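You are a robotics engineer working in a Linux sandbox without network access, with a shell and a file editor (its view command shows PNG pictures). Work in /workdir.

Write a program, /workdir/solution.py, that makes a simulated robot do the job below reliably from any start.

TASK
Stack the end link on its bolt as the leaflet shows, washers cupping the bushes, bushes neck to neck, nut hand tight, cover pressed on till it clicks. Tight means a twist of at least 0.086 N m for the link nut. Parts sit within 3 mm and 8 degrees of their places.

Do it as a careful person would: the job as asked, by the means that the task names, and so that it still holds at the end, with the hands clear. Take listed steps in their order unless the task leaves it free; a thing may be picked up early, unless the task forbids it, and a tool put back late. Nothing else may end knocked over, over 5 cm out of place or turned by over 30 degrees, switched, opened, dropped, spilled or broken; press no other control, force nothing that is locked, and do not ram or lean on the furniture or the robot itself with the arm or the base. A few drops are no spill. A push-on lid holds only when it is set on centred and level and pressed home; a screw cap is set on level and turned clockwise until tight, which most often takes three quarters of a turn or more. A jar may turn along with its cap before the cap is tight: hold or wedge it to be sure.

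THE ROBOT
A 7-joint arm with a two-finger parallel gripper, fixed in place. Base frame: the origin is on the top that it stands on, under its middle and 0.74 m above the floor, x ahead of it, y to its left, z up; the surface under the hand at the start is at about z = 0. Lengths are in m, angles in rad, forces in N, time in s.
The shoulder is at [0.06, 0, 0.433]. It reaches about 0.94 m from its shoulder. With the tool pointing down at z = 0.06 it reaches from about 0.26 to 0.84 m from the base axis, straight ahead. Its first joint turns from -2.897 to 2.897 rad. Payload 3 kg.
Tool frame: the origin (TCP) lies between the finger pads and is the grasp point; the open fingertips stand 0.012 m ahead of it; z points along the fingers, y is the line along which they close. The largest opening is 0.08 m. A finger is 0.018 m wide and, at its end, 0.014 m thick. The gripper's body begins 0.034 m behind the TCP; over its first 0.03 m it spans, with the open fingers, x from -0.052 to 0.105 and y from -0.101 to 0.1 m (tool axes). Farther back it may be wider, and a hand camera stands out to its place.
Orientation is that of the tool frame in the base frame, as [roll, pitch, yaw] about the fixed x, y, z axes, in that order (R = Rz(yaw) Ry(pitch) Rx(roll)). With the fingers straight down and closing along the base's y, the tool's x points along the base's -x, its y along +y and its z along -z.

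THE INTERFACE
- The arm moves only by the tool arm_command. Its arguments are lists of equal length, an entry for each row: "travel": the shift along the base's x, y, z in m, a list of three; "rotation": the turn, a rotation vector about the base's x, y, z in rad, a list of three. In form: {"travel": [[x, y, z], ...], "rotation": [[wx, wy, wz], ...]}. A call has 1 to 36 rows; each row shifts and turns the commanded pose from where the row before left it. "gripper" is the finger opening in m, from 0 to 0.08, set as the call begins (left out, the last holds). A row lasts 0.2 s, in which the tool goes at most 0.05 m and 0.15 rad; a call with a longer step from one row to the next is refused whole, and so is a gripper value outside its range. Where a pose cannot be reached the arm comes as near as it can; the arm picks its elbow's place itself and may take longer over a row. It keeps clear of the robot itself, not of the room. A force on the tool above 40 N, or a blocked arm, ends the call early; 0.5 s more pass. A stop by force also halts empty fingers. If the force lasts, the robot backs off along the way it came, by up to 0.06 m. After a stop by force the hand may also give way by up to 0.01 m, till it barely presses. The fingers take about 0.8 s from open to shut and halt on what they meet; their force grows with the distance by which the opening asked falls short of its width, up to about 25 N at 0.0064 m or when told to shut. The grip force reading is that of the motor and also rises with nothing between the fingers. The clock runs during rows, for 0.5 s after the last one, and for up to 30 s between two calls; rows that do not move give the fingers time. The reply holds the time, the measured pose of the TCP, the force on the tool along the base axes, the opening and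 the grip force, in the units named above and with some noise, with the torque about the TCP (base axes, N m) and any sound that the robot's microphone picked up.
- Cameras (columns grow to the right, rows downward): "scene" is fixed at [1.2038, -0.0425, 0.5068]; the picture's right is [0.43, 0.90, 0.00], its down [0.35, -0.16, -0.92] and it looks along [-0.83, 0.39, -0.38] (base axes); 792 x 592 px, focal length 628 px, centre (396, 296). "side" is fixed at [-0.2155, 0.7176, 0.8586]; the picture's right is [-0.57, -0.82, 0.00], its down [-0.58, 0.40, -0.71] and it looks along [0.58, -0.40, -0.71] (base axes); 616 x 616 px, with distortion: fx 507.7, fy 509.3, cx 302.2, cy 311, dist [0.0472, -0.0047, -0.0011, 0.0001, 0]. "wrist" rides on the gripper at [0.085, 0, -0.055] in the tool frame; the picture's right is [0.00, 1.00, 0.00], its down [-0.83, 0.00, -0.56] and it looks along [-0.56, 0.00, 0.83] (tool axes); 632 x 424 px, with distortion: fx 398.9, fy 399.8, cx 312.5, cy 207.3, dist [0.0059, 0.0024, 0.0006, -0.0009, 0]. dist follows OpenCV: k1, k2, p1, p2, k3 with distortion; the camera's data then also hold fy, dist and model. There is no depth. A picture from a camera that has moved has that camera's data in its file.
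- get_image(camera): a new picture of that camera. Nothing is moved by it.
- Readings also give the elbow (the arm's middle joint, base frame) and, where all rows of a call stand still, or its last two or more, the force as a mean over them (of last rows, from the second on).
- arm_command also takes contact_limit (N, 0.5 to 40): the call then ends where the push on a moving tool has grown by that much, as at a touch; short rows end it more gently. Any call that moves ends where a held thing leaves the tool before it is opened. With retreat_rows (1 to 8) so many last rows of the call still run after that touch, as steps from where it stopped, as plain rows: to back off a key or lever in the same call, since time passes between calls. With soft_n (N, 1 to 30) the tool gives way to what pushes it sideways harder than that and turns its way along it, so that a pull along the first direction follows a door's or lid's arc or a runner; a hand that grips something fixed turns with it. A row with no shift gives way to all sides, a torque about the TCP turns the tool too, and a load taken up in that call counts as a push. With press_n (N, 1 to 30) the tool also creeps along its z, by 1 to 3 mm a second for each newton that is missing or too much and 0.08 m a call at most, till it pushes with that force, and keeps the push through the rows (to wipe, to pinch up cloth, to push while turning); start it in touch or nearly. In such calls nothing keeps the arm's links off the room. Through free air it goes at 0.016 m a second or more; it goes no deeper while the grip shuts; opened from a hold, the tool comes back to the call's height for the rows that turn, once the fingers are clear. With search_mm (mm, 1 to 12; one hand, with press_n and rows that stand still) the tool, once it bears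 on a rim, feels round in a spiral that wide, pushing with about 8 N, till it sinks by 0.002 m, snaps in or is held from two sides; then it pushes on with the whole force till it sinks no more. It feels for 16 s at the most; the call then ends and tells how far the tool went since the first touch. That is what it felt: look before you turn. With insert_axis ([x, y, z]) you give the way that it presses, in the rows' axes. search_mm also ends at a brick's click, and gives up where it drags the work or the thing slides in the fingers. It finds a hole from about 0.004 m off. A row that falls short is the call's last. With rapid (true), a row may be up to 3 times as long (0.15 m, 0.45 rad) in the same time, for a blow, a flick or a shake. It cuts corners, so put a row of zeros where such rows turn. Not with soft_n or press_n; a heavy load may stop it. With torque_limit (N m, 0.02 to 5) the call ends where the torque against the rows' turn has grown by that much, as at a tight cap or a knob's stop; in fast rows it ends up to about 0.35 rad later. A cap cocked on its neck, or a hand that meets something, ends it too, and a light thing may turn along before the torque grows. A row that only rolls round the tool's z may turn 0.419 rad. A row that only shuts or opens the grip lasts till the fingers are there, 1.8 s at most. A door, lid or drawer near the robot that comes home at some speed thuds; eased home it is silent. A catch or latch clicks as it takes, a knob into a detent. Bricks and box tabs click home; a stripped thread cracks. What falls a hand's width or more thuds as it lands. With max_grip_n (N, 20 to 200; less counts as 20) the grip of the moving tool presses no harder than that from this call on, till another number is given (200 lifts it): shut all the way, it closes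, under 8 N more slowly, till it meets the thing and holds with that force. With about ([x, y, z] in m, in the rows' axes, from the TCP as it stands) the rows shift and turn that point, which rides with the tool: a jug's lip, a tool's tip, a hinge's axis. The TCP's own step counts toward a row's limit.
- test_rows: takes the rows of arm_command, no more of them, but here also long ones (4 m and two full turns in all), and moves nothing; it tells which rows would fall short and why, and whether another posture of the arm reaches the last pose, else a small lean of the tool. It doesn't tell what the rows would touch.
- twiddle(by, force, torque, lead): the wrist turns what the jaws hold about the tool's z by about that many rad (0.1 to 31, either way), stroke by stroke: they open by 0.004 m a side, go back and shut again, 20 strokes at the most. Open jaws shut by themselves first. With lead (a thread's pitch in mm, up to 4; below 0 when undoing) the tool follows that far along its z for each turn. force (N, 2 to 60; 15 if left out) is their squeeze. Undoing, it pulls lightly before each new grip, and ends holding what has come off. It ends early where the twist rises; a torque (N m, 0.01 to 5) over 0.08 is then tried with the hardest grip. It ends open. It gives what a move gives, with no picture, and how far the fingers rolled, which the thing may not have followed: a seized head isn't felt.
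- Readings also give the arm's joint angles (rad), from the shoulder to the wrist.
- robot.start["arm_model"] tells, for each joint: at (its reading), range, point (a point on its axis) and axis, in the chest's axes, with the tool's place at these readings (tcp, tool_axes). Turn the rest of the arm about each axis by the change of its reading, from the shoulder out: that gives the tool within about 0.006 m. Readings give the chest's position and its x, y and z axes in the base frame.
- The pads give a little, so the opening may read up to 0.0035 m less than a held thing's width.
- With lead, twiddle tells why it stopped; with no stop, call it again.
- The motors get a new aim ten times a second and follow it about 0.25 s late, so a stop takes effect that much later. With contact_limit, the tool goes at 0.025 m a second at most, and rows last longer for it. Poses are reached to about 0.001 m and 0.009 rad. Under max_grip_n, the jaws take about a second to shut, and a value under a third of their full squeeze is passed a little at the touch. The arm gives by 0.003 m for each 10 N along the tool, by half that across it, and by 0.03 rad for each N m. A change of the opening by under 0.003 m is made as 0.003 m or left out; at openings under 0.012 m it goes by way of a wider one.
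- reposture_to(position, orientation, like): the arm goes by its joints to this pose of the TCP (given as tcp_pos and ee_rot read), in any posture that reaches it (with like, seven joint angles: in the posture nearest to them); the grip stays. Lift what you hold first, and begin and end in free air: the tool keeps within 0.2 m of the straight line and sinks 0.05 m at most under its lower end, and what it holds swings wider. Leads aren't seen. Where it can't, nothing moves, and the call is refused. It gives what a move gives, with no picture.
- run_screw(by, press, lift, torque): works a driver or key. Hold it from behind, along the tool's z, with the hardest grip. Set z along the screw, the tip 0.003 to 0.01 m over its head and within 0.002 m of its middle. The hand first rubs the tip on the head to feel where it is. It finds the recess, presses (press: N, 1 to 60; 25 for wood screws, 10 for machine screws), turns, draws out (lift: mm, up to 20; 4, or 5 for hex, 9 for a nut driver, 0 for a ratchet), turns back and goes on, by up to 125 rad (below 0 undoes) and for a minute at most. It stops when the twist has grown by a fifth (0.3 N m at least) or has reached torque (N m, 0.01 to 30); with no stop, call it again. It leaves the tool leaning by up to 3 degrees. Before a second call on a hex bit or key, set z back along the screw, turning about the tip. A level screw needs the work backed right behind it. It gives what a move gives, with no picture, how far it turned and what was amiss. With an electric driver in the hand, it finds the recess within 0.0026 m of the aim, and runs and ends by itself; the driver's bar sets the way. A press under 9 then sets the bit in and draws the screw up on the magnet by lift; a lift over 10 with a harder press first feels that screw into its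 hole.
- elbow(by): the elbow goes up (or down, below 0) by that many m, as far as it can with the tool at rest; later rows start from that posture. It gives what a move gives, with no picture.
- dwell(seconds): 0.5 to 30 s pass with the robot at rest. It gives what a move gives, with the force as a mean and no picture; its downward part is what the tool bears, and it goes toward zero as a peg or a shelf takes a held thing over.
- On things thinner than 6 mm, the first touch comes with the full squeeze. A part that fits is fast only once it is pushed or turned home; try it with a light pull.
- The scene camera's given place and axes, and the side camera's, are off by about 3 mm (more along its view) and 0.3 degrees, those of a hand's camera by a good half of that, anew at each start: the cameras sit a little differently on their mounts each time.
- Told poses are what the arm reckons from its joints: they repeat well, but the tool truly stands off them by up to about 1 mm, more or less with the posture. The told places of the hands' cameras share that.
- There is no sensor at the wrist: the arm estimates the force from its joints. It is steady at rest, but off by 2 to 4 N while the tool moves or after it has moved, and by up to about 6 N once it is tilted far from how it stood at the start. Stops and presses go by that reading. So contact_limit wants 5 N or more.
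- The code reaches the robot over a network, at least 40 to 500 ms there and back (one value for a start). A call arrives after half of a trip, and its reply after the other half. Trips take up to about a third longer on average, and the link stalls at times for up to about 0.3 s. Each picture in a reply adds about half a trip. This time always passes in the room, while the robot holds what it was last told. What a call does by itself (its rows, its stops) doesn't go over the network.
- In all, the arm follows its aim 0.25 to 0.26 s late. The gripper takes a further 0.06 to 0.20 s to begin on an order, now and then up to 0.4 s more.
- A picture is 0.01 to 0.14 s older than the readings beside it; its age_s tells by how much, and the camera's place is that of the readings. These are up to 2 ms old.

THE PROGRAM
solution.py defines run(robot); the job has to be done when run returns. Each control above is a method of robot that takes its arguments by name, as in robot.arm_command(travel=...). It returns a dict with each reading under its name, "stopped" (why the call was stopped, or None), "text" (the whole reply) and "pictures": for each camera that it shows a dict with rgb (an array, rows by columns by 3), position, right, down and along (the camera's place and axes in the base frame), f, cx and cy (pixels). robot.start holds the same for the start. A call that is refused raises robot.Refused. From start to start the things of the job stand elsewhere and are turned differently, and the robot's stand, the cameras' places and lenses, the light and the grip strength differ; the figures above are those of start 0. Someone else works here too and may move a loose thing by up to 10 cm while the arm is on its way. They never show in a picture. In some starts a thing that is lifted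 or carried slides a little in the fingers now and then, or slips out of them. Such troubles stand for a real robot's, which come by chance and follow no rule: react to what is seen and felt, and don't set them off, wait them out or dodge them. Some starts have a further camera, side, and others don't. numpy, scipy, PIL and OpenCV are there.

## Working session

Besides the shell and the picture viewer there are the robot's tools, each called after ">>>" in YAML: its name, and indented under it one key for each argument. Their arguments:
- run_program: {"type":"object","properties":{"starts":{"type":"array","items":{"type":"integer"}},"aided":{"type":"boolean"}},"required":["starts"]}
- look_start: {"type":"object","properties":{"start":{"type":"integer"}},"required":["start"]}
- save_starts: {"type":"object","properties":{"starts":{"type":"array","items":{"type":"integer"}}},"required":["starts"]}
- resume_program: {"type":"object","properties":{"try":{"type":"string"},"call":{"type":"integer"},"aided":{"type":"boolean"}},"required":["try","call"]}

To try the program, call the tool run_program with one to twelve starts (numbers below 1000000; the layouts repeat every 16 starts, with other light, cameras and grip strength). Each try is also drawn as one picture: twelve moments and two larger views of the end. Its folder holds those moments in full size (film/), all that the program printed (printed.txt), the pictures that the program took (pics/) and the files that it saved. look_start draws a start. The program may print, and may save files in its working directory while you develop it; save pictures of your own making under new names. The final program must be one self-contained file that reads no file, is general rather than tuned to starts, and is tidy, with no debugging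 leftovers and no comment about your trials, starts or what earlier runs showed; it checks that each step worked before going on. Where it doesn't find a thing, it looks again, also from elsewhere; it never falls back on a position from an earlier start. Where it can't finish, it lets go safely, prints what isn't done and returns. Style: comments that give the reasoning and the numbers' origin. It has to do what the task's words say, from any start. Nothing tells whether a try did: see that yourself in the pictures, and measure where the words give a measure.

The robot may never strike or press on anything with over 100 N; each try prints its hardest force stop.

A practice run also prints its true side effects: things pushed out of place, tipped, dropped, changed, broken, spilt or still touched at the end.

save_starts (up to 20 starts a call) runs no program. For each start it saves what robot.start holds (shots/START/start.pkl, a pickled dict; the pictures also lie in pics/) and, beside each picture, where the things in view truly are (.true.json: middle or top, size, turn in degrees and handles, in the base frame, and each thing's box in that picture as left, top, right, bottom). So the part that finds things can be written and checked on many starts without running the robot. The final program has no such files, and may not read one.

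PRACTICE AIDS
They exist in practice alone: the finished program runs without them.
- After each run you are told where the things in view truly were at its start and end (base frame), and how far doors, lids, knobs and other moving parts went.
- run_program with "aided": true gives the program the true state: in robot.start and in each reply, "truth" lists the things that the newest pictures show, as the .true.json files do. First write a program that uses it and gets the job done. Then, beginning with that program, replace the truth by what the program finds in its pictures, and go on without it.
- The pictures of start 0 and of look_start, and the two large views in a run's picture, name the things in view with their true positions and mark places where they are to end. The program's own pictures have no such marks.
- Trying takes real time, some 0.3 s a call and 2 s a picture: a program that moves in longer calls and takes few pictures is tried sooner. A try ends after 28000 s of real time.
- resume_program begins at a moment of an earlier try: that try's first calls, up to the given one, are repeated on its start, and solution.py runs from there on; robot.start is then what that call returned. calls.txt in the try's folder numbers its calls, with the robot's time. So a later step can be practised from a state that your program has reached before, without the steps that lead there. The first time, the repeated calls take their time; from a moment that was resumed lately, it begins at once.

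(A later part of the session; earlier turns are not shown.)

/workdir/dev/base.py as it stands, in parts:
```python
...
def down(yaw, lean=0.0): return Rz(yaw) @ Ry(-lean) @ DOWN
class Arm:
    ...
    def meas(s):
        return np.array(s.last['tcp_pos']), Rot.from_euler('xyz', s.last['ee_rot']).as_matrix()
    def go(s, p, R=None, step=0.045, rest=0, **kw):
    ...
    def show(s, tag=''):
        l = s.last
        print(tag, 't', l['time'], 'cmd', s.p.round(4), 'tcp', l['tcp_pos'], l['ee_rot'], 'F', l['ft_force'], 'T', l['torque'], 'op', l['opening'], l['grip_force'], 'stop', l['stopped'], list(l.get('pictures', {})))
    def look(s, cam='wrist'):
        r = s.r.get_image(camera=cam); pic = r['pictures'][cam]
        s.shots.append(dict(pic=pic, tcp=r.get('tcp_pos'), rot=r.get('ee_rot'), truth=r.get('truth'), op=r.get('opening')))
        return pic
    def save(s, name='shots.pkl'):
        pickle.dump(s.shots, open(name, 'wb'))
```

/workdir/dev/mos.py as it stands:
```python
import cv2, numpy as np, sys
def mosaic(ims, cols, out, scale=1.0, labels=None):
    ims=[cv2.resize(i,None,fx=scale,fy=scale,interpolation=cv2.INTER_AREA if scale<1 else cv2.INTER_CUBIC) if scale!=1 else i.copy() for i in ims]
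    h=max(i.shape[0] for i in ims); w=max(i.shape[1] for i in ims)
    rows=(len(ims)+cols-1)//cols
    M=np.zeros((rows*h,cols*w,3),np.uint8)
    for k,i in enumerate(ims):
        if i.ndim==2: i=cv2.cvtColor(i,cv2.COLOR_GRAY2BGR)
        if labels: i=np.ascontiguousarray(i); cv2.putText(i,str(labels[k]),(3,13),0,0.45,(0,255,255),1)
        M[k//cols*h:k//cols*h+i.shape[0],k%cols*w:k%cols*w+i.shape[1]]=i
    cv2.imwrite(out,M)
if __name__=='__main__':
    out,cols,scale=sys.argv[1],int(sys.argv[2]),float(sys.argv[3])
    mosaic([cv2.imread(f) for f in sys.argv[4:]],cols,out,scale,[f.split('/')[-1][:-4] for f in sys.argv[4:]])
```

>>> resume_program:
  try: "004_start0"
  call: 106
  aided: true

```text
start 0: the program ran to its end; ended at 338 s after 97 calls; force stops 1, the hardest at 40 N; side effects: el nut is still touched; picture: runs/005_start0/film.png
truly, at the start (base frame, m): cup washer middle [0.214, 0.247, 0.033], turned -14.0 degrees; link bush middle [0.602, 0.425, 0.01], turned -1.0 degrees; link bush middle [0.686, 0.137, 0.01], turned -20.0 degrees; cup washer middle [0.23, 0.309, 0.029], turned -14.0 degrees; link spacer middle [0.67, 0.314, 0.025], turned -134.0 degrees; cup washer middle [0.317, 0.287, 0.033], turned -14.0 degrees; link bush middle [0.449, 0.402, 0.01], turned 142.0 degrees; link bush middle [0.656, 0.269, 0.01], turned 4.0 degrees; cup washer middle [0.301, 0.225, 0.029], turned -14.0 degrees; link nut middle [0.527, 0.138, 0.006], turned -154.0 degrees; nut cover middle [0.721, 0.371, 0.009], turned -50.0 degrees; leaflet middle [0.343, 0.54, 0.133], turned -1.0 degrees; washer board middle [0.266, 0.267, 0.018], turned -14.0 degrees
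truly, at the end (base frame, m): cup washer middle [0.214, 0.247, 0.033], turned -14.0 degrees; link bush middle [0.451, 0.29, 0.045], turned -63.0 degrees; link bush middle [0.45, 0.289, 0.064], turned -22.0 degrees; cup washer middle [0.45, 0.291, 0.163], turned -27.0 degrees; link spacer middle [0.449, 0.29, 0.101], turned -145.0 degrees; cup washer middle [0.451, 0.29, 0.037], turned -33.0 degrees; link bush middle [0.45, 0.29, 0.135], turned 72.0 degrees; link bush middle [0.45, 0.29, 0.154], turned -35.0 degrees; cup washer middle [0.449, 0.289, 0.073], turned -43.0 degrees; link nut middle [0.45, 0.29, 0.182], turned -148.0 degrees; nut cover middle [0.721, 0.371, 0.009], turned -50.0 degrees; washer board middle [0.266, 0.267, 0.018], turned -14.0 degrees; leaflet middle [0.343, 0.54, 0.133], turned -1.0 degrees; side view leaflet middle [0.734, 0.586, 0.133], turned -12.0 degrees
ce on the tool changed by as much as was asked; the commanded pose now lies on the row's line, as far along as the tool got []
open t 303.4 cmd [0.4497 0.2905 0.1653] tcp [0.4497, 0.2905, 0.1653] [-3.138, 0.0, -2.571] F [0.8, -0.9, 1.8] T [0.13, 0.09, 0.04] op 0.0438 0.0 stop None []
pre t 317.7 cmd [0.527  0.138  0.0345] tcp [0.5267, 0.1379, 0.0352] [-3.14, 0.002, -2.686] F [1.4, 0.1, 1.7] T [-0.16, 0.09, 0.12] op 0.036 0.0 stop None []
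at t 322.9 cmd [0.5269 0.1381 0.0145] tcp [0.5269, 0.1373, 0.0152] [-3.14, 0.002, -2.686] F [-0.3, -1.9, 2.0] T [0.21, -0.02, 0.02] op 0.036 0.1 stop None []
shut t 324.9 cmd [0.5269 0.1381 0.0145] tcp [0.5268, 0.1374, 0.0151] [-3.14, 0.002, -2.686] F [-0.3, -2.0, 2.0] T [0.21, -0.05, 0.01] op 0.0189 25.4 stop None []
over t 335.0 cmd [0.4503 0.2905 0.195 ] tcp [0.4506, 0.2902, 0.1958] [-3.141, -0.003, -2.575] F [-0.1, -1.1, -0.6] T [0.11, -0.01, -0.01] op 0.0189 24.8 stop None []
down t 337.1 cmd [0.45   0.29   0.1918] tcp [0.45, 0.29, 0.1918] [-3.142, -0.002, -2.573] F [-0.4, -0.8, 1.1] T [0.11, 0.08, 0.03] op 0.0189 25.3 stop stopped in row 3: the force on the tool changed by as much as was asked; the commanded pose now lies on the row's line, as far along as the tool got []
[{'name': 'link bush', 'centre': [0.451, 0.29, 0.045], 'size': [0.03, 0.03, 0.019], 'yaw': -63.0, 'tilt': 0, 'foot_top_z': [0.036, 0.055]}, {'name': 'link bush', 'centre': [0.45, 0.289, 0.064], 'size': [0.03, 0.03, 0.019], 'yaw': -22.0, 'tilt': 180, 'foot_top_z': [0.055, 0.074]}, {'name': 'cup washer', 'centre': [0.45, 0.291, 0.163], 'size': [0.032, 0.032, 0.006], 'yaw': -27.0, 'tilt': 180, 'foot_top_z': [0.16, 0.166]}, {'name': 'link spacer', 'centre': [0.449, 0.29, 0.101], 'size': [0.019, 0.019, 0.05], 'yaw': -145.0, 'tilt': 0, 'foot_top_z': [0.076, 0.126]}, {'name': 'cup washer', 'centre': [0.451, 0.29, 0.037], 'size': [0.032, 0.032, 0.006], 'yaw': -33.0, 'tilt': 0, 'foot_top_z': [0.034, 0.039]}, {'name': 'link bush', 'centre': [0.45, 0.29, 0.135], 'size': [0.03, 0.03, 0.019], 'yaw': 72.0, 'tilt': 0, 'foot_top_z': [0.126, 0.145]}, {'name': 'link bush', 'centre': [0.45, 0.29, 0.154], 'size': [0.03, 0.03, 0.019], 'yaw': -35.0, 'tilt': 180, 'foot_top_z': [0.145, 0.164]}, {'name': 'cup washer', 'centre':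 [0.449, 0.289, 0.073], 'size': [0.032, 0.032, 0.006], 'yaw': -43.0, 'tilt': 180, 'foot_top_z': [0.07, 0.076]}, {'name': 'link nut', 'centre': [0.45, 0.29, 0.182], 'size': [0.021, 0.02, 0.011], 'yaw': -148.0, 'tilt': 0, 'foot_top_z': [0.177, 0.188]}]
```

```bash
cd /workdir; R=runs/005_start0; cut -c1-210 $R/printed.txt | head -24; tail -3 $R/calls.txt; F=($(ls $R/pics/*wrist.png)); echo ${#F[@]}; python3 dev/mos.py dev/m.png 4 0.7 ${F[@]: -8}
```

```text
pre t 169.0 cmd [0.214 0.247 0.054] tcp [0.2144, 0.2475, 0.17] [3.14, 0.0, -2.342] F [1.5, -1.4, 1.7] T [0.17, 0.19, 0.12] op 0.0477 0.0 stop None []
at t 172.7 cmd [ 0.2139  0.2466 -0.2352] tcp [0.2141, 0.2471, 0.1681] [3.14, 0.0, -2.342] F [0.1, -1.7, 1.0] T [0.18, 0.06, 0.05] op 0.0477 0.0 stop None []
shut t 175.0 cmd [ 0.2139  0.2466 -0.2352] tcp [0.2141, 0.2471, 0.1681] [3.14, 0.0, -2.342] F [0.2, -1.8, 1.0] T [0.18, 0.1, -0.03] op 0.0 15.6 stop None []
over t 188.3 cmd [0.4495 0.29   0.186 ] tcp [0.4492, 0.2896, 0.1908] [-3.14, -0.009, -2.576] F [-4.0, -7.1, 17.0] T [-0.09, 0.13, -0.06] op 0.0 0.0 stop None []
down t 190.3 cmd [0.4492 0.2903 0.1909] tcp [0.4492, 0.2903, 0.1909] [3.14, -0.01, -2.575] F [-2.3, -1.1, 5.1] T [-0.11, 0.01, -0.03] op 0.0 0.1 stop stopped in row 2: the force on the tool changed by as much a
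open t 193.4 cmd [0.4492 0.2903 0.1909] tcp [0.4495, 0.29, 0.1909] [3.14, -0.01, -2.576] F [-0.2, 0.2, 1.2] T [-0.12, -0.03, -0.05] op 0.0441 0.0 stop None []
pre t 207.0 cmd [0.449 0.402 0.034] tcp [0.449, 0.4014, 0.0332] [-3.142, 0.005, -1.323] F [-1.7, 0.9, 0.5] T [-0.08, -0.13, 0.14] op 0.0441 0.0 stop None []
at t 211.4 cmd [0.4468 0.401  0.0126] tcp [0.4496, 0.4024, 0.0144] [-3.14, 0.002, -1.323] F [-0.9, -0.6, 1.6] T [0.0, -0.17, 0.05] op 0.0441 0.0 stop None []
shut t 213.6 cmd [0.4468 0.401  0.0126] tcp [0.4475, 0.4011, 0.0142] [-3.14, -0.002, -1.319] F [0.2, -1.5, 7.5] T [0.01, -0.01, 0.04] op 0.0294 24.9 stop None []
over t 224.6 cmd [0.4488 0.29   0.195 ] tcp [0.4493, 0.2899, 0.1949] [-3.14, 0.004, -2.569] F [0.0, 0.2, 2.0] T [-0.04, -0.03, 0.01] op 0.0294 24.5 stop None []
down t 227.9 cmd [0.4488 0.29   0.156 ] tcp [0.4497, 0.2898, 0.1555] [-3.14, 0.004, -2.569] F [-1.0, -1.1, 1.7] T [0.09, -0.1, 0.04] op 0.0294 24.6 stop None []
open t 230.6 cmd [0.4488 0.29   0.156 ] tcp [0.4497, 0.2898, 0.1556] [-3.14, 0.004, -2.569] F [-1.0, -1.2, 1.7] T [0.1, -0.09, 0.04] op 0.0423 0.1 stop None []
pre t 243.5 cmd [0.656 0.269 0.034] tcp [0.6564, 0.2691, 0.0335] [-3.14, 0.002, -1.892] F [0.4, -1.3, 1.7] T [0.09, 0.07, 0.02] op 0.0465 0.0 stop None []
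at t 247.9 cmd [0.6552 0.2687 0.0146] tcp [0.6564, 0.2689, 0.0147] [-3.14, 0.002, -1.892] F [-0.6, -1.0, 1.5] T [0.07, -0.03, 0.07] op 0.0465 0.1 stop None []
shut t 250.1 cmd [0.6552 0.2687 0.0146] tcp [0.6564, 0.2689, 0.0146] [-3.14, 0.002, -1.892] F [-0.6, -1.0, 1.5] T [0.09, -0.04, 0.06] op 0.0294 25.0 stop None []
over t 260.3 cmd [0.4485 0.2891 0.1955] tcp [0.4495, 0.2896, 0.1951] [3.138, 0.002, -2.571] F [0.2, -0.5, 1.4] T [0.05, 0.02, 0.08] op 0.0294 25.2 stop None []
down t 263.9 cmd [0.4498 0.2895 0.1589] tcp [0.4498, 0.2895, 0.1589] [3.138, 0.002, -2.571] F [1.3, -1.8, 2.8] T [0.04, 0.12, 0.09] op 0.0294 25.1 stop stopped in row 8: the force on the tool changed by as much
open t 266.7 cmd [0.4498 0.2895 0.1589] tcp [0.4498, 0.2895, 0.1588] [3.138, 0.002, -2.571] F [1.0, -1.8, 2.3] T [0.04, 0.13, 0.09] op 0.0414 0.1 stop None []
pre t 279.5 cmd [0.23  0.309 0.052] tcp [0.2294, 0.3089, 0.0522] [-3.138, -0.006, -2.346] F [1.2, -2.5, 3.0] T [0.21, 0.12, 0.1] op 0.0474 0.0 stop None []
at t 284.0 cmd [0.2303 0.3091 0.0319] tcp [0.2292, 0.3091, 0.0318] [-3.138, -0.005, -2.347] F [-0.5, -1.0, 2.0] T [0.15, -0.06, 0.07] op 0.0474 0.0 stop None []
shut t 286.2 cmd [0.2303 0.3091 0.0319] tcp [0.2293, 0.3091, 0.0319] [-3.138, -0.005, -2.346] F [-0.4, -0.9, 2.2] T [0.11, -0.02, 0.07] op 0.0309 25.0 stop None []
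over t 297.8 cmd [0.4504 0.29   0.1861] tcp [0.4498, 0.2902, 0.1866] [-3.138, 0.0, -2.571] F [-0.3, 0.7, 3.0] T [-0.16, -0.07, -0.01] op 0.0309 24.7 stop None []
down t 300.6 cmd [0.4497 0.2905 0.1653] tcp [0.4497, 0.2905, 0.1653] [-3.138, 0.0, -2.571] F [0.7, -1.1, 2.4] T [0.12, 0.07, 0.05] op 0.0309 25.4 stop stopped in row 7: the force on the tool changed by as much 
open t 303.4 cmd [0.4497 0.2905 0.1653] tcp [0.4497, 0.2905, 0.1653] [-3.138, 0.0, -2.571] F [0.8, -0.9, 1.8] T [0.13, 0.09, 0.04] op 0.0438 0.0 stop None []
201 335.4 s get_image
202 337.1 s arm_command
203 337.5 s get_image
15
```

View /workdir/dev/m.png

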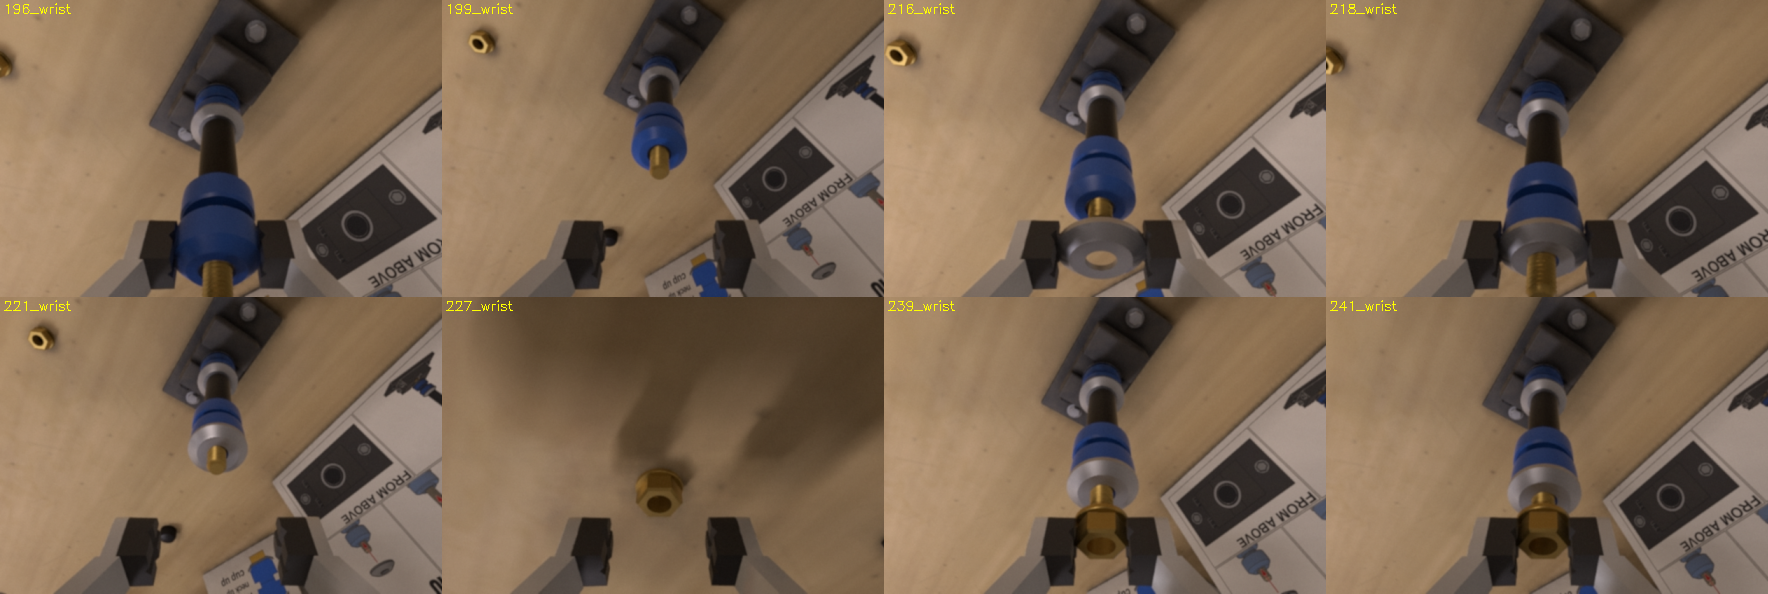

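```bash
cd /workdir; cat > dev/e5.py <<'EOF'
def near(a,name):
    return [(t['centre'],t['yaw'],t['tilt'],t['foot_top_z']) for t in a.last['truth'] if t['name']==name]
def txt(r): print('   |', ' | '.join(l for l in r['text'].split('\n') if not l.startswith(('chest','elbow','joint a','ee_rot'))))
def run(robot):
    a = Arm(robot) if 'tcp_pos' in robot.start else None
    if a is None:
        robot.start.update(robot.dwell(seconds=0.5)); a=Arm(robot)
    for by in (6.3,20,31,31):
        t=time.time(); a.last=robot.twiddle(by=by,force=15,torque=0.12,lead=1.5); txt(a.last); a.p,a.R=a.meas(); a.look(); a.last=robot.dwell(seconds=0.5); print(near(a,'link nut'))
    a.go(a.p+[0,0,0.05]); a.look(); a.go([a.p[0],a.p[1],0.25],down(0.8))
    a.go([0.214,0.247,0.25])
    for yaw in (-0.7,0.0,0.8,1.6,2.4,3.2,3.9):
        w=Rot.from_matrix(down(yaw)@a.R.T).as_rotvec()
        if abs(w[2]-(yaw-0.8))>1: w=np.array([0,0,yaw-0.8])
        print(yaw,robot.test_rows(travel=[[0,0,0],[0,0,-0.216]],rotation=[list(map(float,w)),[0,0,0]])['text'])
    a.save()
EOF
cat dev/base.py dev/e5.py > solution.py
```

```text
(no output)
```

>>> resume_program:
  try: "005_start0"
  call: 202
  aided: true

```text
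start 0: the program ran to its end; ended at 366 s after 23 calls; force stops 2, the hardest at 40 N; side effects: none; picture: runs/006_start0/film.png
truly, at the start (base frame, m): cup washer middle [0.214, 0.247, 0.033], turned -14.0 degrees; link bush middle [0.602, 0.425, 0.01], turned -1.0 degrees; link bush middle [0.686, 0.137, 0.01], turned -20.0 degrees; cup washer middle [0.23, 0.309, 0.029], turned -14.0 degrees; link spacer middle [0.67, 0.314, 0.025], turned -134.0 degrees; cup washer middle [0.317, 0.287, 0.033], turned -14.0 degrees; link bush middle [0.449, 0.402, 0.01], turned 142.0 degrees; link bush middle [0.656, 0.269, 0.01], turned 4.0 degrees; cup washer middle [0.301, 0.225, 0.029], turned -14.0 degrees; link nut middle [0.527, 0.138, 0.006], turned -154.0 degrees; nut cover middle [0.721, 0.371, 0.009], turned -50.0 degrees; leaflet middle [0.343, 0.54, 0.133], turned -1.0 degrees; washer board middle [0.266, 0.267, 0.018], turned -14.0 degrees
truly, at the end (base frame, m): cup washer middle [0.214, 0.248, 0.033], turned -14.0 degrees; link bush middle [0.451, 0.29, 0.045], turned -63.0 degrees; link bush middle [0.45, 0.289, 0.064], turned -22.0 degrees; cup washer middle [0.23, 0.31, 0.029], turned -14.0 degrees; link spacer middle [0.449, 0.29, 0.101], turned -145.0 degrees; cup washer middle [0.451, 0.29, 0.037], turned -33.0 degrees; link bush middle [0.51, 0.359, 0.01], turned 88.0 degrees; link bush middle [0.656, 0.269, 0.01], turned 4.0 degrees; cup washer middle [0.449, 0.289, 0.073], turned -43.0 degrees; link nut middle [0.527, 0.138, 0.006], turned -154.0 degrees; nut cover middle [0.721, 0.371, 0.009], turned -50.0 degrees; washer board middle [0.265, 0.268, 0.018], turned -14.0 degrees; leaflet middle [0.343, 0.54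, 0.133], turned -1.0 degrees
d: 0.0 | strokes: 0 | stopped: the jaws are shut, and hold nothing
[([0.527, 0.138, 0.006], -154.0, 0, [0.0, 0.011])]
   | time: 345.4 | tcp_pos: [0.4513, 0.3255, 0.1535] | ft_force: [1.4, 0.0, 2.9] | mean force: [1.45, 0.03, 2.95] | torque: [0.06, 0.3, 0.01] | opening: 0.0 | grip_force: 16.9 | stops so far: 2, the hardest at 40 N | fingers rolled: 0.0 | strokes: 0 | stopped: the jaws are shut, and hold nothing
[([0.527, 0.138, 0.006], -154.0, 0, [0.0, 0.011])]
   | time: 349.8 | tcp_pos: [0.4513, 0.3254, 0.1535] | ft_force: [1.4, 0.0, 2.9] | mean force: [1.45, 0.02, 2.93] | torque: [0.07, 0.27, 0.03] | opening: 0.0 | grip_force: 16.3 | stops so far: 2, the hardest at 40 N | fingers rolled: 0.0 | strokes: 0 | stopped: the jaws are shut, and hold nothing
[([0.527, 0.138, 0.006], -154.0, 0, [0.0, 0.011])]
   | time: 354.4 | tcp_pos: [0.4513, 0.3255, 0.1535] | ft_force: [1.4, 0.0, 3.0] | mean force: [1.44, 0.02, 2.94] | torque: [0.06, 0.28, 0.01] | opening: 0.0 | grip_force: 16.0 | stops so far: 2, the hardest at 40 N | fingers rolled: 0.0 | strokes: 0 | stopped: the jaws are shut, and hold nothing
[([0.527, 0.138, 0.006], -154.0, 0, [0.0, 0.011])]
-0.7 would fall short: row 2 (row 2: joint 4 at its end (1 is at the shoulder); short by 0.136 m and 0.0 rad; no clear posture reaches the last pose from here; it does with the tool turned by [-0.209, 0.175, 0.0] rad about the base axes)
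0.0 would fall short: row 2 (row 2: joint 4 at its end (1 is at the shoulder); short by 0.135 m and 0.0 rad; another posture of the arm reaches the last pose)
0.8 would fall short: row 2 (row 2: joint 4 at its end (1 is at the shoulder); short by 0.135 m and 0.0 rad; no clear posture reaches the last pose from here; it does with the tool turned by [-0.192, 0.175, 0.0] rad about the base axes)
1.6 would fall short: row 2 (row 2: joint 4 at its end (1 is at the shoulder); short by 0.135 m and 0.0 rad; another posture of the arm reaches the last pose)
2.4 would fall short: row 2 (row 2: joint 4 at its end (1 is at the shoulder); short by 0.135 m and 0.0 rad; no clear posture reaches the last pose from here; it does with the tool turned by [-0.017, 0.262, 0.0] rad about the base axes)
3.2 would fall short: row 2 (row 2: the arm would meet the robot's body; short by 0.215 m and 0.0 rad; another posture of the arm reaches the last pose)
3.9 would fall short: row 2 (row 2: the arm would meet the robot's body; short by 0.215 m and 0.0 rad; another posture of the arm reaches the last pose)
```

```bash
cd /workdir
cat > dev/e6.py <<'EOF'
def near(a,name):
    return [(t['centre'],t['yaw'],t['tilt'],t['foot_top_z']) for t in a.last['truth'] if t['name']==name]
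def txt(r): print('   |', ' | '.join(l for l in r['text'].split('\n') if not l.startswith(('chest','elbow','ee_rot'))))
def trim(a,p):
    m,_=a.meas(); e=np.array(p)-m
    if 0.0004<np.linalg.norm(e)<0.004: a.go(a.p+e,rest=1)
def run(robot):
    a = Arm(robot)
    B=np.array([0.4495,0.290]); top=0.177
    a.go([0.4,0.3,0.3])
    seq=[('cup washer',(0.214,0.247),0.035,1.0,-0.35,0.032,0.005),('link bush',(0.602,0.425),0.014,1.5,0,0.03,0.014),('link bush',(0.686,0.137),0.016,0.2+np.pi,-0.45,0.03,0.014),('cup washer',(0.301,0.225),0.032,0.8,0,0.032,0.005),
         ('link spacer',(0.67,0.314),0.04,0.8,0,0.019,0.04),
         ('cup washer',(0.317,0.287),0.034,0.8,0,0.032,0.005),('link bush',(0.449,0.402),0.014,1.9,0,0.03,0.014),('link bush',(0.656,0.269),0.014,1.25,0,0.03,0.014),('cup washer',(0.23,0.309),0.033,1.0,-0.2,0.032,0.005),
         ('link nut',(0.527,0.138),0.0145,np.radians(-154+180),0,0.02,0.0145),('nut cover',(0.721,0.371),0.015,1.0,0,0.026,0.015)]
    for name,xy,z,yaw,lean,w,hang in seq:
        if yaw>3: a.go(a.p,down(1.8))
        a.go([xy[0],xy[1],0.25],down(yaw,lean),gripper=w+0.016); a.go([xy[0],xy[1],z+0.04],rest=1); a.look()
        a.go([xy[0],xy[1],z],step=0.01,contact_limit=10,rest=1); trim(a,[xy[0],xy[1],z]); a.show('at'); print(a.last['joint angles'])
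        if lean: a.look('scene'); a.look('side')
        a.go(a.p,gripper=0.0,rest=3)
        a.go(a.p+[0,0,0.02],step=0.005)
        a.go([xy[0],xy[1],0.25]); 
        if yaw>3: a.go(a.p,down(1.8,lean))
        a.go([B[0],B[1],0.25],down(0.57,lean)); 
        h=top+0.005+hang
        a.go([B[0],B[1],h],rest=1); trim(a,[B[0],B[1],h]); a.show('over'); a.look()
        r=a.go([a.p[0],a.p[1],top-0.022],step=0.005,contact_limit=6); a.show('down'); a.look()
        if name=='link nut':
            for by in (6.3,20,31,31):
                a.last=robot.twiddle(by=by,force=15,torque=0.12,lead=1.5); txt(a.last); a.p,a.R=a.meas(); a.look(); a.last=robot.dwell(seconds=0.5); print(near(a,'link nut'))
        elif name=='nut cover':
            print(near(a,name))
            a.last=robot.arm_command(travel=[[0,0,0]]*15,rotation=[[0,0,0]]*15,press_n=25); txt(a.last); a.p,a.R=a.meas(); a.look(); a.last=robot.dwell(seconds=0.5); print(near(a,name))
            r=a.go(a.p,gripper=w+0.012,rest=4)
        else: r=a.go(a.p,gripper=w+0.012,rest=4)
        a.go([a.p[0],a.p[1],0.225]); a.look()
        a.go([a.p[0],a.p[1],0.25])
    print([(t['name'],t['centre'],t['tilt'],t['foot_top_z']) for t in a.last['truth'] if np.hypot(t['centre'][0]-B[0],t['centre'][1]-B[1])<0.03])
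    a.save()
EOF
cat dev/base.py dev/e6.py > solution.py
```

```text
(no output)
```

>>> run_program:
  starts: [0]
  aided: true

```text
start 0: the program ran to its end; ended at 549 s after 221 calls; force stops 0; side effects: none; picture: runs/007_start0/film.png
truly, at the start (base frame, m): cup washer middle [0.214, 0.247, 0.033], turned -14.0 degrees; link bush middle [0.602, 0.425, 0.01], turned -1.0 degrees; link bush middle [0.686, 0.137, 0.01], turned -20.0 degrees; cup washer middle [0.23, 0.309, 0.029], turned -14.0 degrees; link spacer middle [0.67, 0.314, 0.025], turned -134.0 degrees; cup washer middle [0.317, 0.287, 0.033], turned -14.0 degrees; link bush middle [0.449, 0.402, 0.01], turned 142.0 degrees; link bush middle [0.656, 0.269, 0.01], turned 4.0 degrees; cup washer middle [0.301, 0.225, 0.029], turned -14.0 degrees; link nut middle [0.527, 0.138, 0.006], turned -154.0 degrees; nut cover middle [0.721, 0.371, 0.009], turned -50.0 degrees; leaflet middle [0.343, 0.54, 0.133], turned -1.0 degrees; washer board middle [0.266, 0.267, 0.018], turned -14.0 degrees
truly, at the end (base frame, m): cup washer middle [0.45, 0.29, 0.037], turned -11.0 degrees; link bush middle [0.45, 0.29, 0.045], turned -63.0 degrees; link bush middle [0.45, 0.289, 0.064], turned -167.0 degrees; cup washer middle [0.45, 0.291, 0.165], turned -42.0 degrees; link spacer middle [0.45, 0.289, 0.101], turned -146.0 degrees; cup washer middle [0.45, 0.29, 0.129], turned -28.0 degrees; link bush middle [0.45, 0.29, 0.137], turned 67.0 degrees; link bush middle [0.45, 0.29, 0.156], turned -40.0 degrees; cup washer middle [0.45, 0.289, 0.073], turned -30.0 degrees; nut cover middle [0.45, 0.29, 0.178], turned -73.0 degrees; washer board middle [0.266, 0.267, 0.018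], turned -14.0 degrees; leaflet middle [0.343, 0.54, 0.133], turned -1.0 degrees; side view leaflet middle [0.734, 0.586, 0.133], turned -12.0 degrees
me: 467.2 | tcp_pos: [0.4496, 0.2898, 0.1834] | ft_force: [-0.7, 0.3, 3.2] | mean force: [-0.71, 0.32, 3.24] | torque: [0.05, -0.01, -0.03] | opening: 0.0306 | grip_force: 0.1 | joint angles: [0.901, 0.305, -0.237, 2.435, 0.187, 0.421, 0.187] | fingers rolled: 14.416 | strokes: 7 | stopped: the twist at the wrist rose to the torque asked for
[([0.45, 0.29, 0.173], 176.0, 0, [0.168, 0.179])]
   | time: 506.1 | tcp_pos: [0.4499, 0.2898, 0.1845] | ft_force: [-0.2, -2.1, 2.6] | mean force: [-0.16, -2.09, 2.57] | torque: [0.13, -0.01, 0.06] | opening: 0.0288 | grip_force: 0.0 | joint angles: [0.559, 0.295, 0.073, 2.438, -0.044, 0.414, -2.445] | fingers rolled: 3.159 | strokes: 5 | stopped: the twist at the wrist rose to the torque asked for
[([0.45, 0.29, 0.173], 176.0, 0, [0.168, 0.179])]
at t 522.2 cmd [0.7218 0.3705 0.015 ] tcp [0.7213, 0.3708, 0.0153] [3.14, 0.002, -2.141] F [-0.9, -1.3, 1.6] T [0.03, -0.13, 0.04] op 0.0417 0.1 stop None []
[0.609, 1.393, -0.178, 0.897, 0.236, 0.867, -0.576]
over t 533.7 cmd [0.4501 0.29   0.1969] tcp [0.4487, 0.2901, 0.1971] [3.141, 0.004, -2.574] F [-0.3, -0.9, 0.8] T [0.12, -0.01, 0.15] op 0.0246 25.1 stop None []
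down t 536.1 cmd [0.45   0.29   0.1852] tcp [0.45, 0.29, 0.1852] [-3.14, 0.003, -2.576] F [3.1, -0.9, 0.9] T [0.09, 0.15, 0.06] op 0.0246 24.8 stop stopped in row 4: the force on the tool changed by as much as was asked; the commanded pose now lies on the row's line, as far along as the tool got []
[([0.45, 0.29, 0.178], -74.0, 0, [0.17, 0.187])]
   | time: 540.8 | tcp_pos: [0.4508, 0.2904, 0.181] | ft_force: [-0.1, -7.8, 27.7] | mean force: [0.37, -6.23, 22.44] | torque: [-0.04, 0.31, 0.11] | opening: 0.0246 | grip_force: 24.6 | joint angles: [0.983, 0.321, -0.307, 2.438, 0.244, 0.398, -0.103] | joints allow a turn about the tool's z of: [2.793, -4.538]
[([0.45, 0.29, 0.178], -73.0, 0, [0.17, 0.187])]
[('cup washer', [0.45, 0.29, 0.037], 0, [0.034, 0.04]), ('link bush', [0.45, 0.29, 0.045], 0, [0.036, 0.055]), ('link bush', [0.45, 0.289, 0.064], 180, [0.055, 0.074]), ('cup washer', [0.45, 0.291, 0.165], 180, [0.162, 0.168]), ('link spacer', [0.45, 0.289, 0.101], 0, [0.076, 0.126]), ('cup washer', [0.45, 0.29, 0.129], 0, [0.126, 0.131]), ('link bush', [0.45, 0.29, 0.137], 0, [0.128, 0.147]), ('link bush', [0.45, 0.29, 0.156], 180, [0.147, 0.166]), ('cup washer', [0.45, 0.289, 0.073], 180, [0.07, 0.076]), ('link nut', [0.45, 0.29, 0.173], 0, [0.168, 0.179]), ('nut cover', [0.45, 0.29, 0.178], 0, [0.17, 0.187])]
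```

```bash
cd /workdir; R=runs/007_start0; cut -c1-420 $R/printed.txt | sed -e 's/stopped in row.*got/CONTACT/' -e 's/ T \[[^]]*\]//' | head -70
```

```text
at t 12.1 cmd [0.2144 0.2464 0.0344] tcp [0.2133, 0.2477, 0.0346] [-3.14, -0.351, -2.145] F [0.3, 0.0, 2.1] op 0.048 0.0 stop None []
[1.056, 0.588, -0.017, 2.674, 0.098, 0.232, -0.054]
over t 25.3 cmd [0.4506 0.2903 0.1869] tcp [0.4499, 0.2902, 0.1871] [-3.141, -0.349, -2.573] F [-0.9, -0.8, 0.7] op 0.0303 25.1 stop None []
down t 28.2 cmd [0.4506 0.2903 0.155 ] tcp [0.4497, 0.2901, 0.1547] [-3.141, -0.349, -2.573] F [0.4, -0.2, 2.7] op 0.0303 24.4 stop None []
at t 43.8 cmd [0.6033 0.4253 0.0141] tcp [0.6023, 0.4251, 0.0137] [-3.14, -0.002, -1.642] F [-0.4, -1.5, 1.6] op 0.0444 0.2 stop None []
[0.707, 1.124, -0.045, 1.435, 0.073, 0.585, -0.874]
over t 55.1 cmd [0.4512 0.2906 0.1955] tcp [0.4493, 0.2899, 0.1952] [3.141, 0.0, -2.573] F [0.1, -1.2, 0.7] op 0.0297 24.9 stop None []
down t 58.5 cmd [0.4512 0.2906 0.155 ] tcp [0.4497, 0.2904, 0.155] [3.141, 0.0, -2.573] F [0.0, -1.6, 1.6] op 0.0297 25.4 stop None []
at t 77.6 cmd [0.6876 0.1373 0.0161] tcp [0.686, 0.1362, 0.0162] [-3.138, -0.447, 0.199] F [0.1, 1.6, 0.6] op 0.0456 0.1 stop None []
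[0.253, 1.037, -0.103, 1.89, -0.346, -0.244, -2.766]
over t 93.7 cmd [0.4508 0.2906 0.1959] tcp [0.4495, 0.2897, 0.1958] [-3.14, -0.452, -2.573] F [-0.2, -1.0, 1.9] op 0.0297 24.8 stop None []
down t 97.2 cmd [0.4508 0.2906 0.155 ] tcp [0.4493, 0.2902, 0.1552] [-3.14, -0.452, -2.573] F [0.3, -0.9, 2.0] op 0.0297 24.6 stop None []
at t 111.8 cmd [0.3028 0.2258 0.0316] tcp [0.3013, 0.2251, 0.0324] [-3.14, -0.002, -2.342] F [0.3, -1.9, 1.9] op 0.0477 0.1 stop None []
[0.602, 0.691, 0.281, 2.677, 0.726, -0.272, -0.686]
over t 122.7 cmd [0.4513 0.2911 0.1862] tcp [0.4494, 0.29, 0.1867] [-3.136, -0.002, -2.569] F [0.1, -0.7, 0.5] op 0.0309 24.8 stop None []
down t 125.8 cmd [0.4513 0.2911 0.155 ] tcp [0.4492, 0.2902, 0.1551] [-3.136, -0.002, -2.569] F [2.7, -1.2, 3.5] op 0.0309 25.4 stop None []
at t 140.4 cmd [0.6724 0.3149 0.0398] tcp [0.6705, 0.3137, 0.0402] [-3.141, 0.0, -2.346] F [1.0, -1.3, -1.0] op 0.0348 0.1 stop None []
[0.782, 1.101, -0.354, 1.477, 0.527, 0.66, -0.611]
over t 152.9 cmd [0.4518 0.2912 0.2215] tcp [0.4492, 0.2907, 0.2219] [-3.138, -0.002, -2.574] F [-0.5, -1.7, -0.7] op 0.0189 24.9 stop None []
down t 157.4 cmd [0.4518 0.2912 0.155 ] tcp [0.4496, 0.2899, 0.1544] [-3.138, -0.002, -2.574] F [-0.6, -1.6, 0.3] op 0.0189 24.7 stop None []
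at t 171.8 cmd [0.3193 0.288  0.0345] tcp [0.3173, 0.2873, 0.0347] [-3.138, -0.002, -2.342] F [-1.4, -1.2, 1.9] op 0.048 0.1 stop None []
[0.906, 0.672, 0.089, 2.531, 0.789, -0.082, -0.611]
over t 182.5 cmd [0.4516 0.2912 0.188 ] tcp [0.4495, 0.2909, 0.1877] [-3.136, -0.003, -2.573] F [-0.1, -1.1, 0.9] op 0.0312 25.1 stop None []
down t 184.6 cmd [0.4494 0.2908 0.1818] tcp [0.4494, 0.2908, 0.1818] [-3.136, -0.003, -2.573] F [1.2, -1.1, 0.7] op 0.0312 25.5 stop CONTACT []
at t 200.4 cmd [0.4492 0.4024 0.0138] tcp [0.4502, 0.4017, 0.0139] [3.138, 0.0, -1.241] F [-1.0, -1.2, 0.9] op 0.0471 0.1 stop None []
[1.052, 0.901, -0.192, 1.983, 0.524, 0.311, -1.473]
over t 212.0 cmd [0.4485 0.2907 0.1964] tcp [0.4496, 0.2896, 0.1957] [3.14, 0.0, -2.566] F [-0.1, -0.7, 0.0] op 0.0297 24.9 stop None []
down t 215.4 cmd [0.4485 0.2907 0.155 ] tcp [0.4498, 0.2902, 0.155] [3.14, 0.0, -2.566] F [0.2, -1.9, 2.3] op 0.0297 24.8 stop None []
at t 230.3 cmd [0.6549 0.2694 0.0143] tcp [0.6563, 0.2688, 0.0137] [3.136, 0.007, -1.892] F [-0.6, -1.2, 0.8] op 0.0456 0.0 stop None []
[0.756, 1.096, -0.346, 1.587, 0.611, 0.569, -1.189]
over t 241.3 cmd [0.4489 0.291  0.1969] tcp [0.4495, 0.2906, 0.1963] [3.136, 0.005, -2.567] F [1.5, -1.6, 2.0] op 0.0291 25.3 stop None []
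down t 244.8 cmd [0.4497 0.2905 0.1599] tcp [0.4497, 0.2905, 0.1599] [3.136, 0.005, -2.567] F [-1.1, -2.8, 0.5] op 0.0291 24.8 stop CONTACT []
at t 259.8 cmd [0.2295 0.3092 0.0328] tcp [0.2305, 0.3089, 0.0332] [-3.14, -0.204, -2.143] F [1.0, -0.8, 1.3] op 0.048 0.2 stop None []
[1.408, 0.649, -0.178, 2.532, 0.761, 0.229, -0.506]
over t 272.1 cmd [0.4491 0.2903 0.1875] tcp [0.4503, 0.2906, 0.1879] [-3.14, -0.204, -2.576] F [-0.2, -0.7, 2.3] op 0.0306 25.0 stop None []
down t 274.8 cmd [0.449  0.2902 0.1697] tcp [0.449, 0.2902, 0.1697] [-3.14, -0.204, -2.576] F [-0.1, 0.1, 2.5] op 0.0303 24.8 stop CONTACT []
at t 290.8 cmd [0.5263 0.1378 0.0141] tcp [0.5277, 0.1382, 0.0149] [3.142, 0.002, -2.686] F [0.3, -2.6, 1.7] op 0.0363 0.0 stop None []
[0.756, 0.859, -0.312, 2.166, 1.045, 0.272, -0.935]
over t 301.8 cmd [0.4496 0.2905 0.1962] tcp [0.4496, 0.2903, 0.1969] [3.14, -0.002, -2.573] F [0.4, 0.0, 2.5] op 0.0189 25.4 stop None []
down t 304.0 cmd [0.4504 0.29   0.1914] tcp [0.4504, 0.29, 0.1914] [3.14, -0.002, -2.573] F [0.6, -0.9, 3.6] op 0.0189 25.0 stop CONTACT []
   | time: 332.0 | tcp_pos: [0.45, 0.2897, 0.1898] | ft_force: [0.7, -0.3, 1.5] | mean force: [0.73, -0.28, 1.46] | torque: [0.0, 0.13, -0.03] | opening: 0.03 | grip_force: 0.1 | joint angles: [1.014, 0.298, -0.342, 2.438, 0.232, 0.433, -0.073] | fingers rolled: 6.301 | strokes: 4
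[([0.45, 0.29, 0.181], -149.0, 0, [0.175, 0.186])]
   | time: 397.1 | tcp_pos: [0.45, 0.2905, 0.1859] | ft_force: [0.4, -2.5, 1.0] | mean force: [0.34, -2.39, 0.83] | torque: [0.27, 0.14, -0.03] | opening: 0.0309 | grip_force: 0.1 | joint angles: [1.503, 0.433, -0.785, 2.403, 0.661, 0.515, 2.072] | fingers rolled: 18.151 | strokes: 7
[([0.45, 0.29, 0.176], -108.0, 0, [0.171, 0.182])]
   | time: 467.2 | tcp_pos: [0.4496, 0.2898, 0.1834] | ft_force: [-0.7, 0.3, 3.2] | mean force: [-0.71, 0.32, 3.24] | torque: [0.05, -0.01, -0.03] | opening: 0.0306 | grip_force: 0.1 | joint angles: [0.901, 0.305, -0.237, 2.435, 0.187, 0.421, 0.187] | fingers rolled: 14.416 | strokes: 7 | stopped: the twist at the wrist rose to the torque asked for
[([0.45, 0.29, 0.173], 176.0, 0, [0.168, 0.179])]
   | time: 506.1 | tcp_pos: [0.4499, 0.2898, 0.1845] | ft_force: [-0.2, -2.1, 2.6] | mean force: [-0.16, -2.09, 2.57] | torque: [0.13, -0.01, 0.06] | opening: 0.0288 | grip_force: 0.0 | joint angles: [0.559, 0.295, 0.073, 2.438, -0.044, 0.414, -2.445] | fingers rolled: 3.159 | strokes: 5 | stopped: the twist at the wrist rose to the torque asked for
[([0.45, 0.29, 0.173], 176.0, 0, [0.168, 0.179])]
at t 522.2 cmd [0.7218 0.3705 0.015 ] tcp [0.7213, 0.3708, 0.0153] [3.14, 0.002, -2.141] F [-0.9, -1.3, 1.6] op 0.0417 0.1 stop None []
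[0.609, 1.393, -0.178, 0.897, 0.236, 0.867, -0.576]
over t 533.7 cmd [0.4501 0.29   0.1969] tcp [0.4487, 0.2901, 0.1971] [3.141, 0.004, -2.574] F [-0.3, -0.9, 0.8] op 0.0246 25.1 stop None []
down t 536.1 cmd [0.45   0.29   0.1852] tcp [0.45, 0.29, 0.1852] [-3.14, 0.003, -2.576] F [3.1, -0.9, 0.9] op 0.0246 24.8 stop CONTACT []
[([0.45, 0.29, 0.178], -74.0, 0, [0.17, 0.187])]
   | time: 540.8 | tcp_pos: [0.4508, 0.2904, 0.181] | ft_force: [-0.1, -7.8, 27.7] | mean force: [0.37, -6.23, 22.44] | torque: [-0.04, 0.31, 0.11] | opening: 0.0246 | grip_force: 24.6 | joint angles: [0.983, 0.321, -0.307, 2.438, 0.244, 0.398, -0.103] | joints allow a turn about the tool's z of: [2.793, -4.538]
[([0.45, 0.29, 0.178], -73.0, 0, [0.17, 0.187])]
[('cup washer', [0.45, 0.29, 0.037], 0, [0.034, 0.04]), ('link bush', [0.45, 0.29, 0.045], 0, [0.036, 0.055]), ('link bush', [0.45, 0.289, 0.064], 180, [0.055, 0.074]), ('cup washer', [0.45, 0.291, 0.165], 180, [0.162, 0.168]), ('link spacer', [0.45, 0.289, 0.101], 0, [0.076, 0.126]), ('cup washer', [0.45, 0.29, 0.129], 0, [0.126, 0.131]), ('link bush', [0.45, 0.29, 0.137], 0, [0.128, 0.147]), ('link bush', [0.45, 0.
```

```bash
cd /workdir; R=runs/007_start0; tail -16 $R/calls.txt | tr '\n' ';'; ls $R/pics | grep -v wrist | grep png | tr '\n' ' '; python3 - <<'EOF'
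import cv2,sys,glob,numpy as np
sys.path.insert(0,'dev'); from mos import mosaic
R='runs/007_start0/pics/'
sc=sorted(glob.glob(R+'*scene.png')); w=sorted(glob.glob(R+'*wrist.png'))
a=[cv2.resize(cv2.imread(sc[2])[280:592,200:520],None,fx=1.6,fy=1.6), cv2.resize(cv2.imread(sc[1])[90:402,150:470],None,fx=1.6,fy=1.6), cv2.resize(cv2.imread('shots/5/pics/000_scene.png')[0:156,130:290],None,fx=3.2,fy=3.2)]
b=[cv2.resize(cv2.imread(f)[124:424,190:440],None,fx=1.2,fy=1.2) for f in (w[-8],w[-6],w[-4],w[-3],w[-1])]
A=np.hstack(a);B=np.hstack(b); W=min(A.shape[1],B.shape[1]); cv2.imwrite('dev/m.png',np.vstack([A[:,:W],B[:,:W]]))
EOF
```

```text
206 524.3 s arm_command;207 526.3 s arm_command;208 528.4 s arm_command;209 530.8 s arm_command;210 532.3 s arm_command;211 533.7 s arm_command;212 534.1 s get_image;213 536.1 s arm_command;214 536.6 s get_image;215 540.8 s arm_command;216 541.1 s get_image;217 542.8 s dwell;218 545.5 s arm_command;219 546.6 s arm_command;220 547.0 s get_image;221 548.4 s arm_command;000_scene.png 000_side.png 009_scene.png 010_side.png 059_scene.png 060_side.png 189_scene.png 190_side.png 
```

View /workdir/dev/m.png

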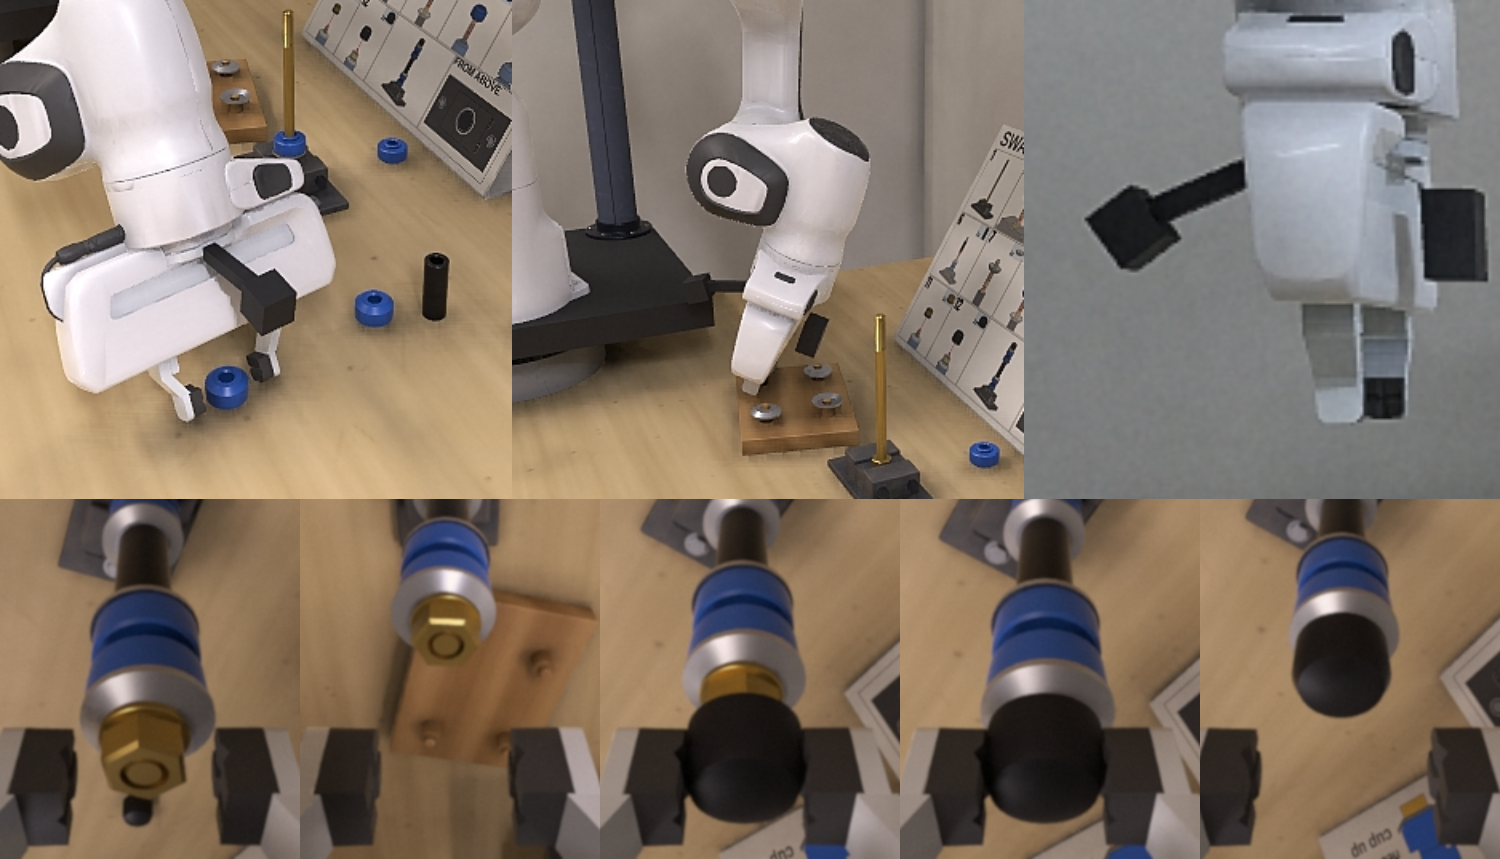

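```bash
cd /workdir; cat > dev/e7.py <<'EOF'
def near(a,name):
    return [(t['centre'],t['yaw'],t['tilt'],t['foot_top_z']) for t in a.last['truth'] if t['name']==name]
def txt(r): print('   |', ' | '.join(l for l in r['text'].split('\n') if not l.startswith(('chest','elbow','ee_rot','joint','torque'))))
def run(robot):
    a = Arm(robot)
    def st():
        txt(a.last); a.last=robot.get_image(camera='wrist'); print(near(a,'nut cover'))
    a.go([0.4497,0.29,0.192]); st()
    for k in range(7):
        a.go(a.p-[0,0,0.002],step=0.001,rest=2); st()
    a.go(a.p+[0,0,0.006],step=0.002,rest=2); st()
    a.go(a.p,gripper=0.04,rest=3); a.go([a.p[0],a.p[1],0.215]); st(); a.go(a.p,gripper=0.0,rest=4)
    a.go([a.p[0],a.p[1],0.19],step=0.003,contact_limit=6); st()
    a.last=robot.arm_command(travel=[[0,0,0]]*15,rotation=[[0,0,0]]*15,press_n=30); a.p,a.R=a.meas(); st()
    a.go(a.p-[0,0,0.006],step=0.001,rest=2); st()
    a.go([a.p[0],a.p[1],0.23],gripper=0.04); st()
EOF
cat dev/base.py dev/e7.py > solution.py
```

```text
(no output)
```

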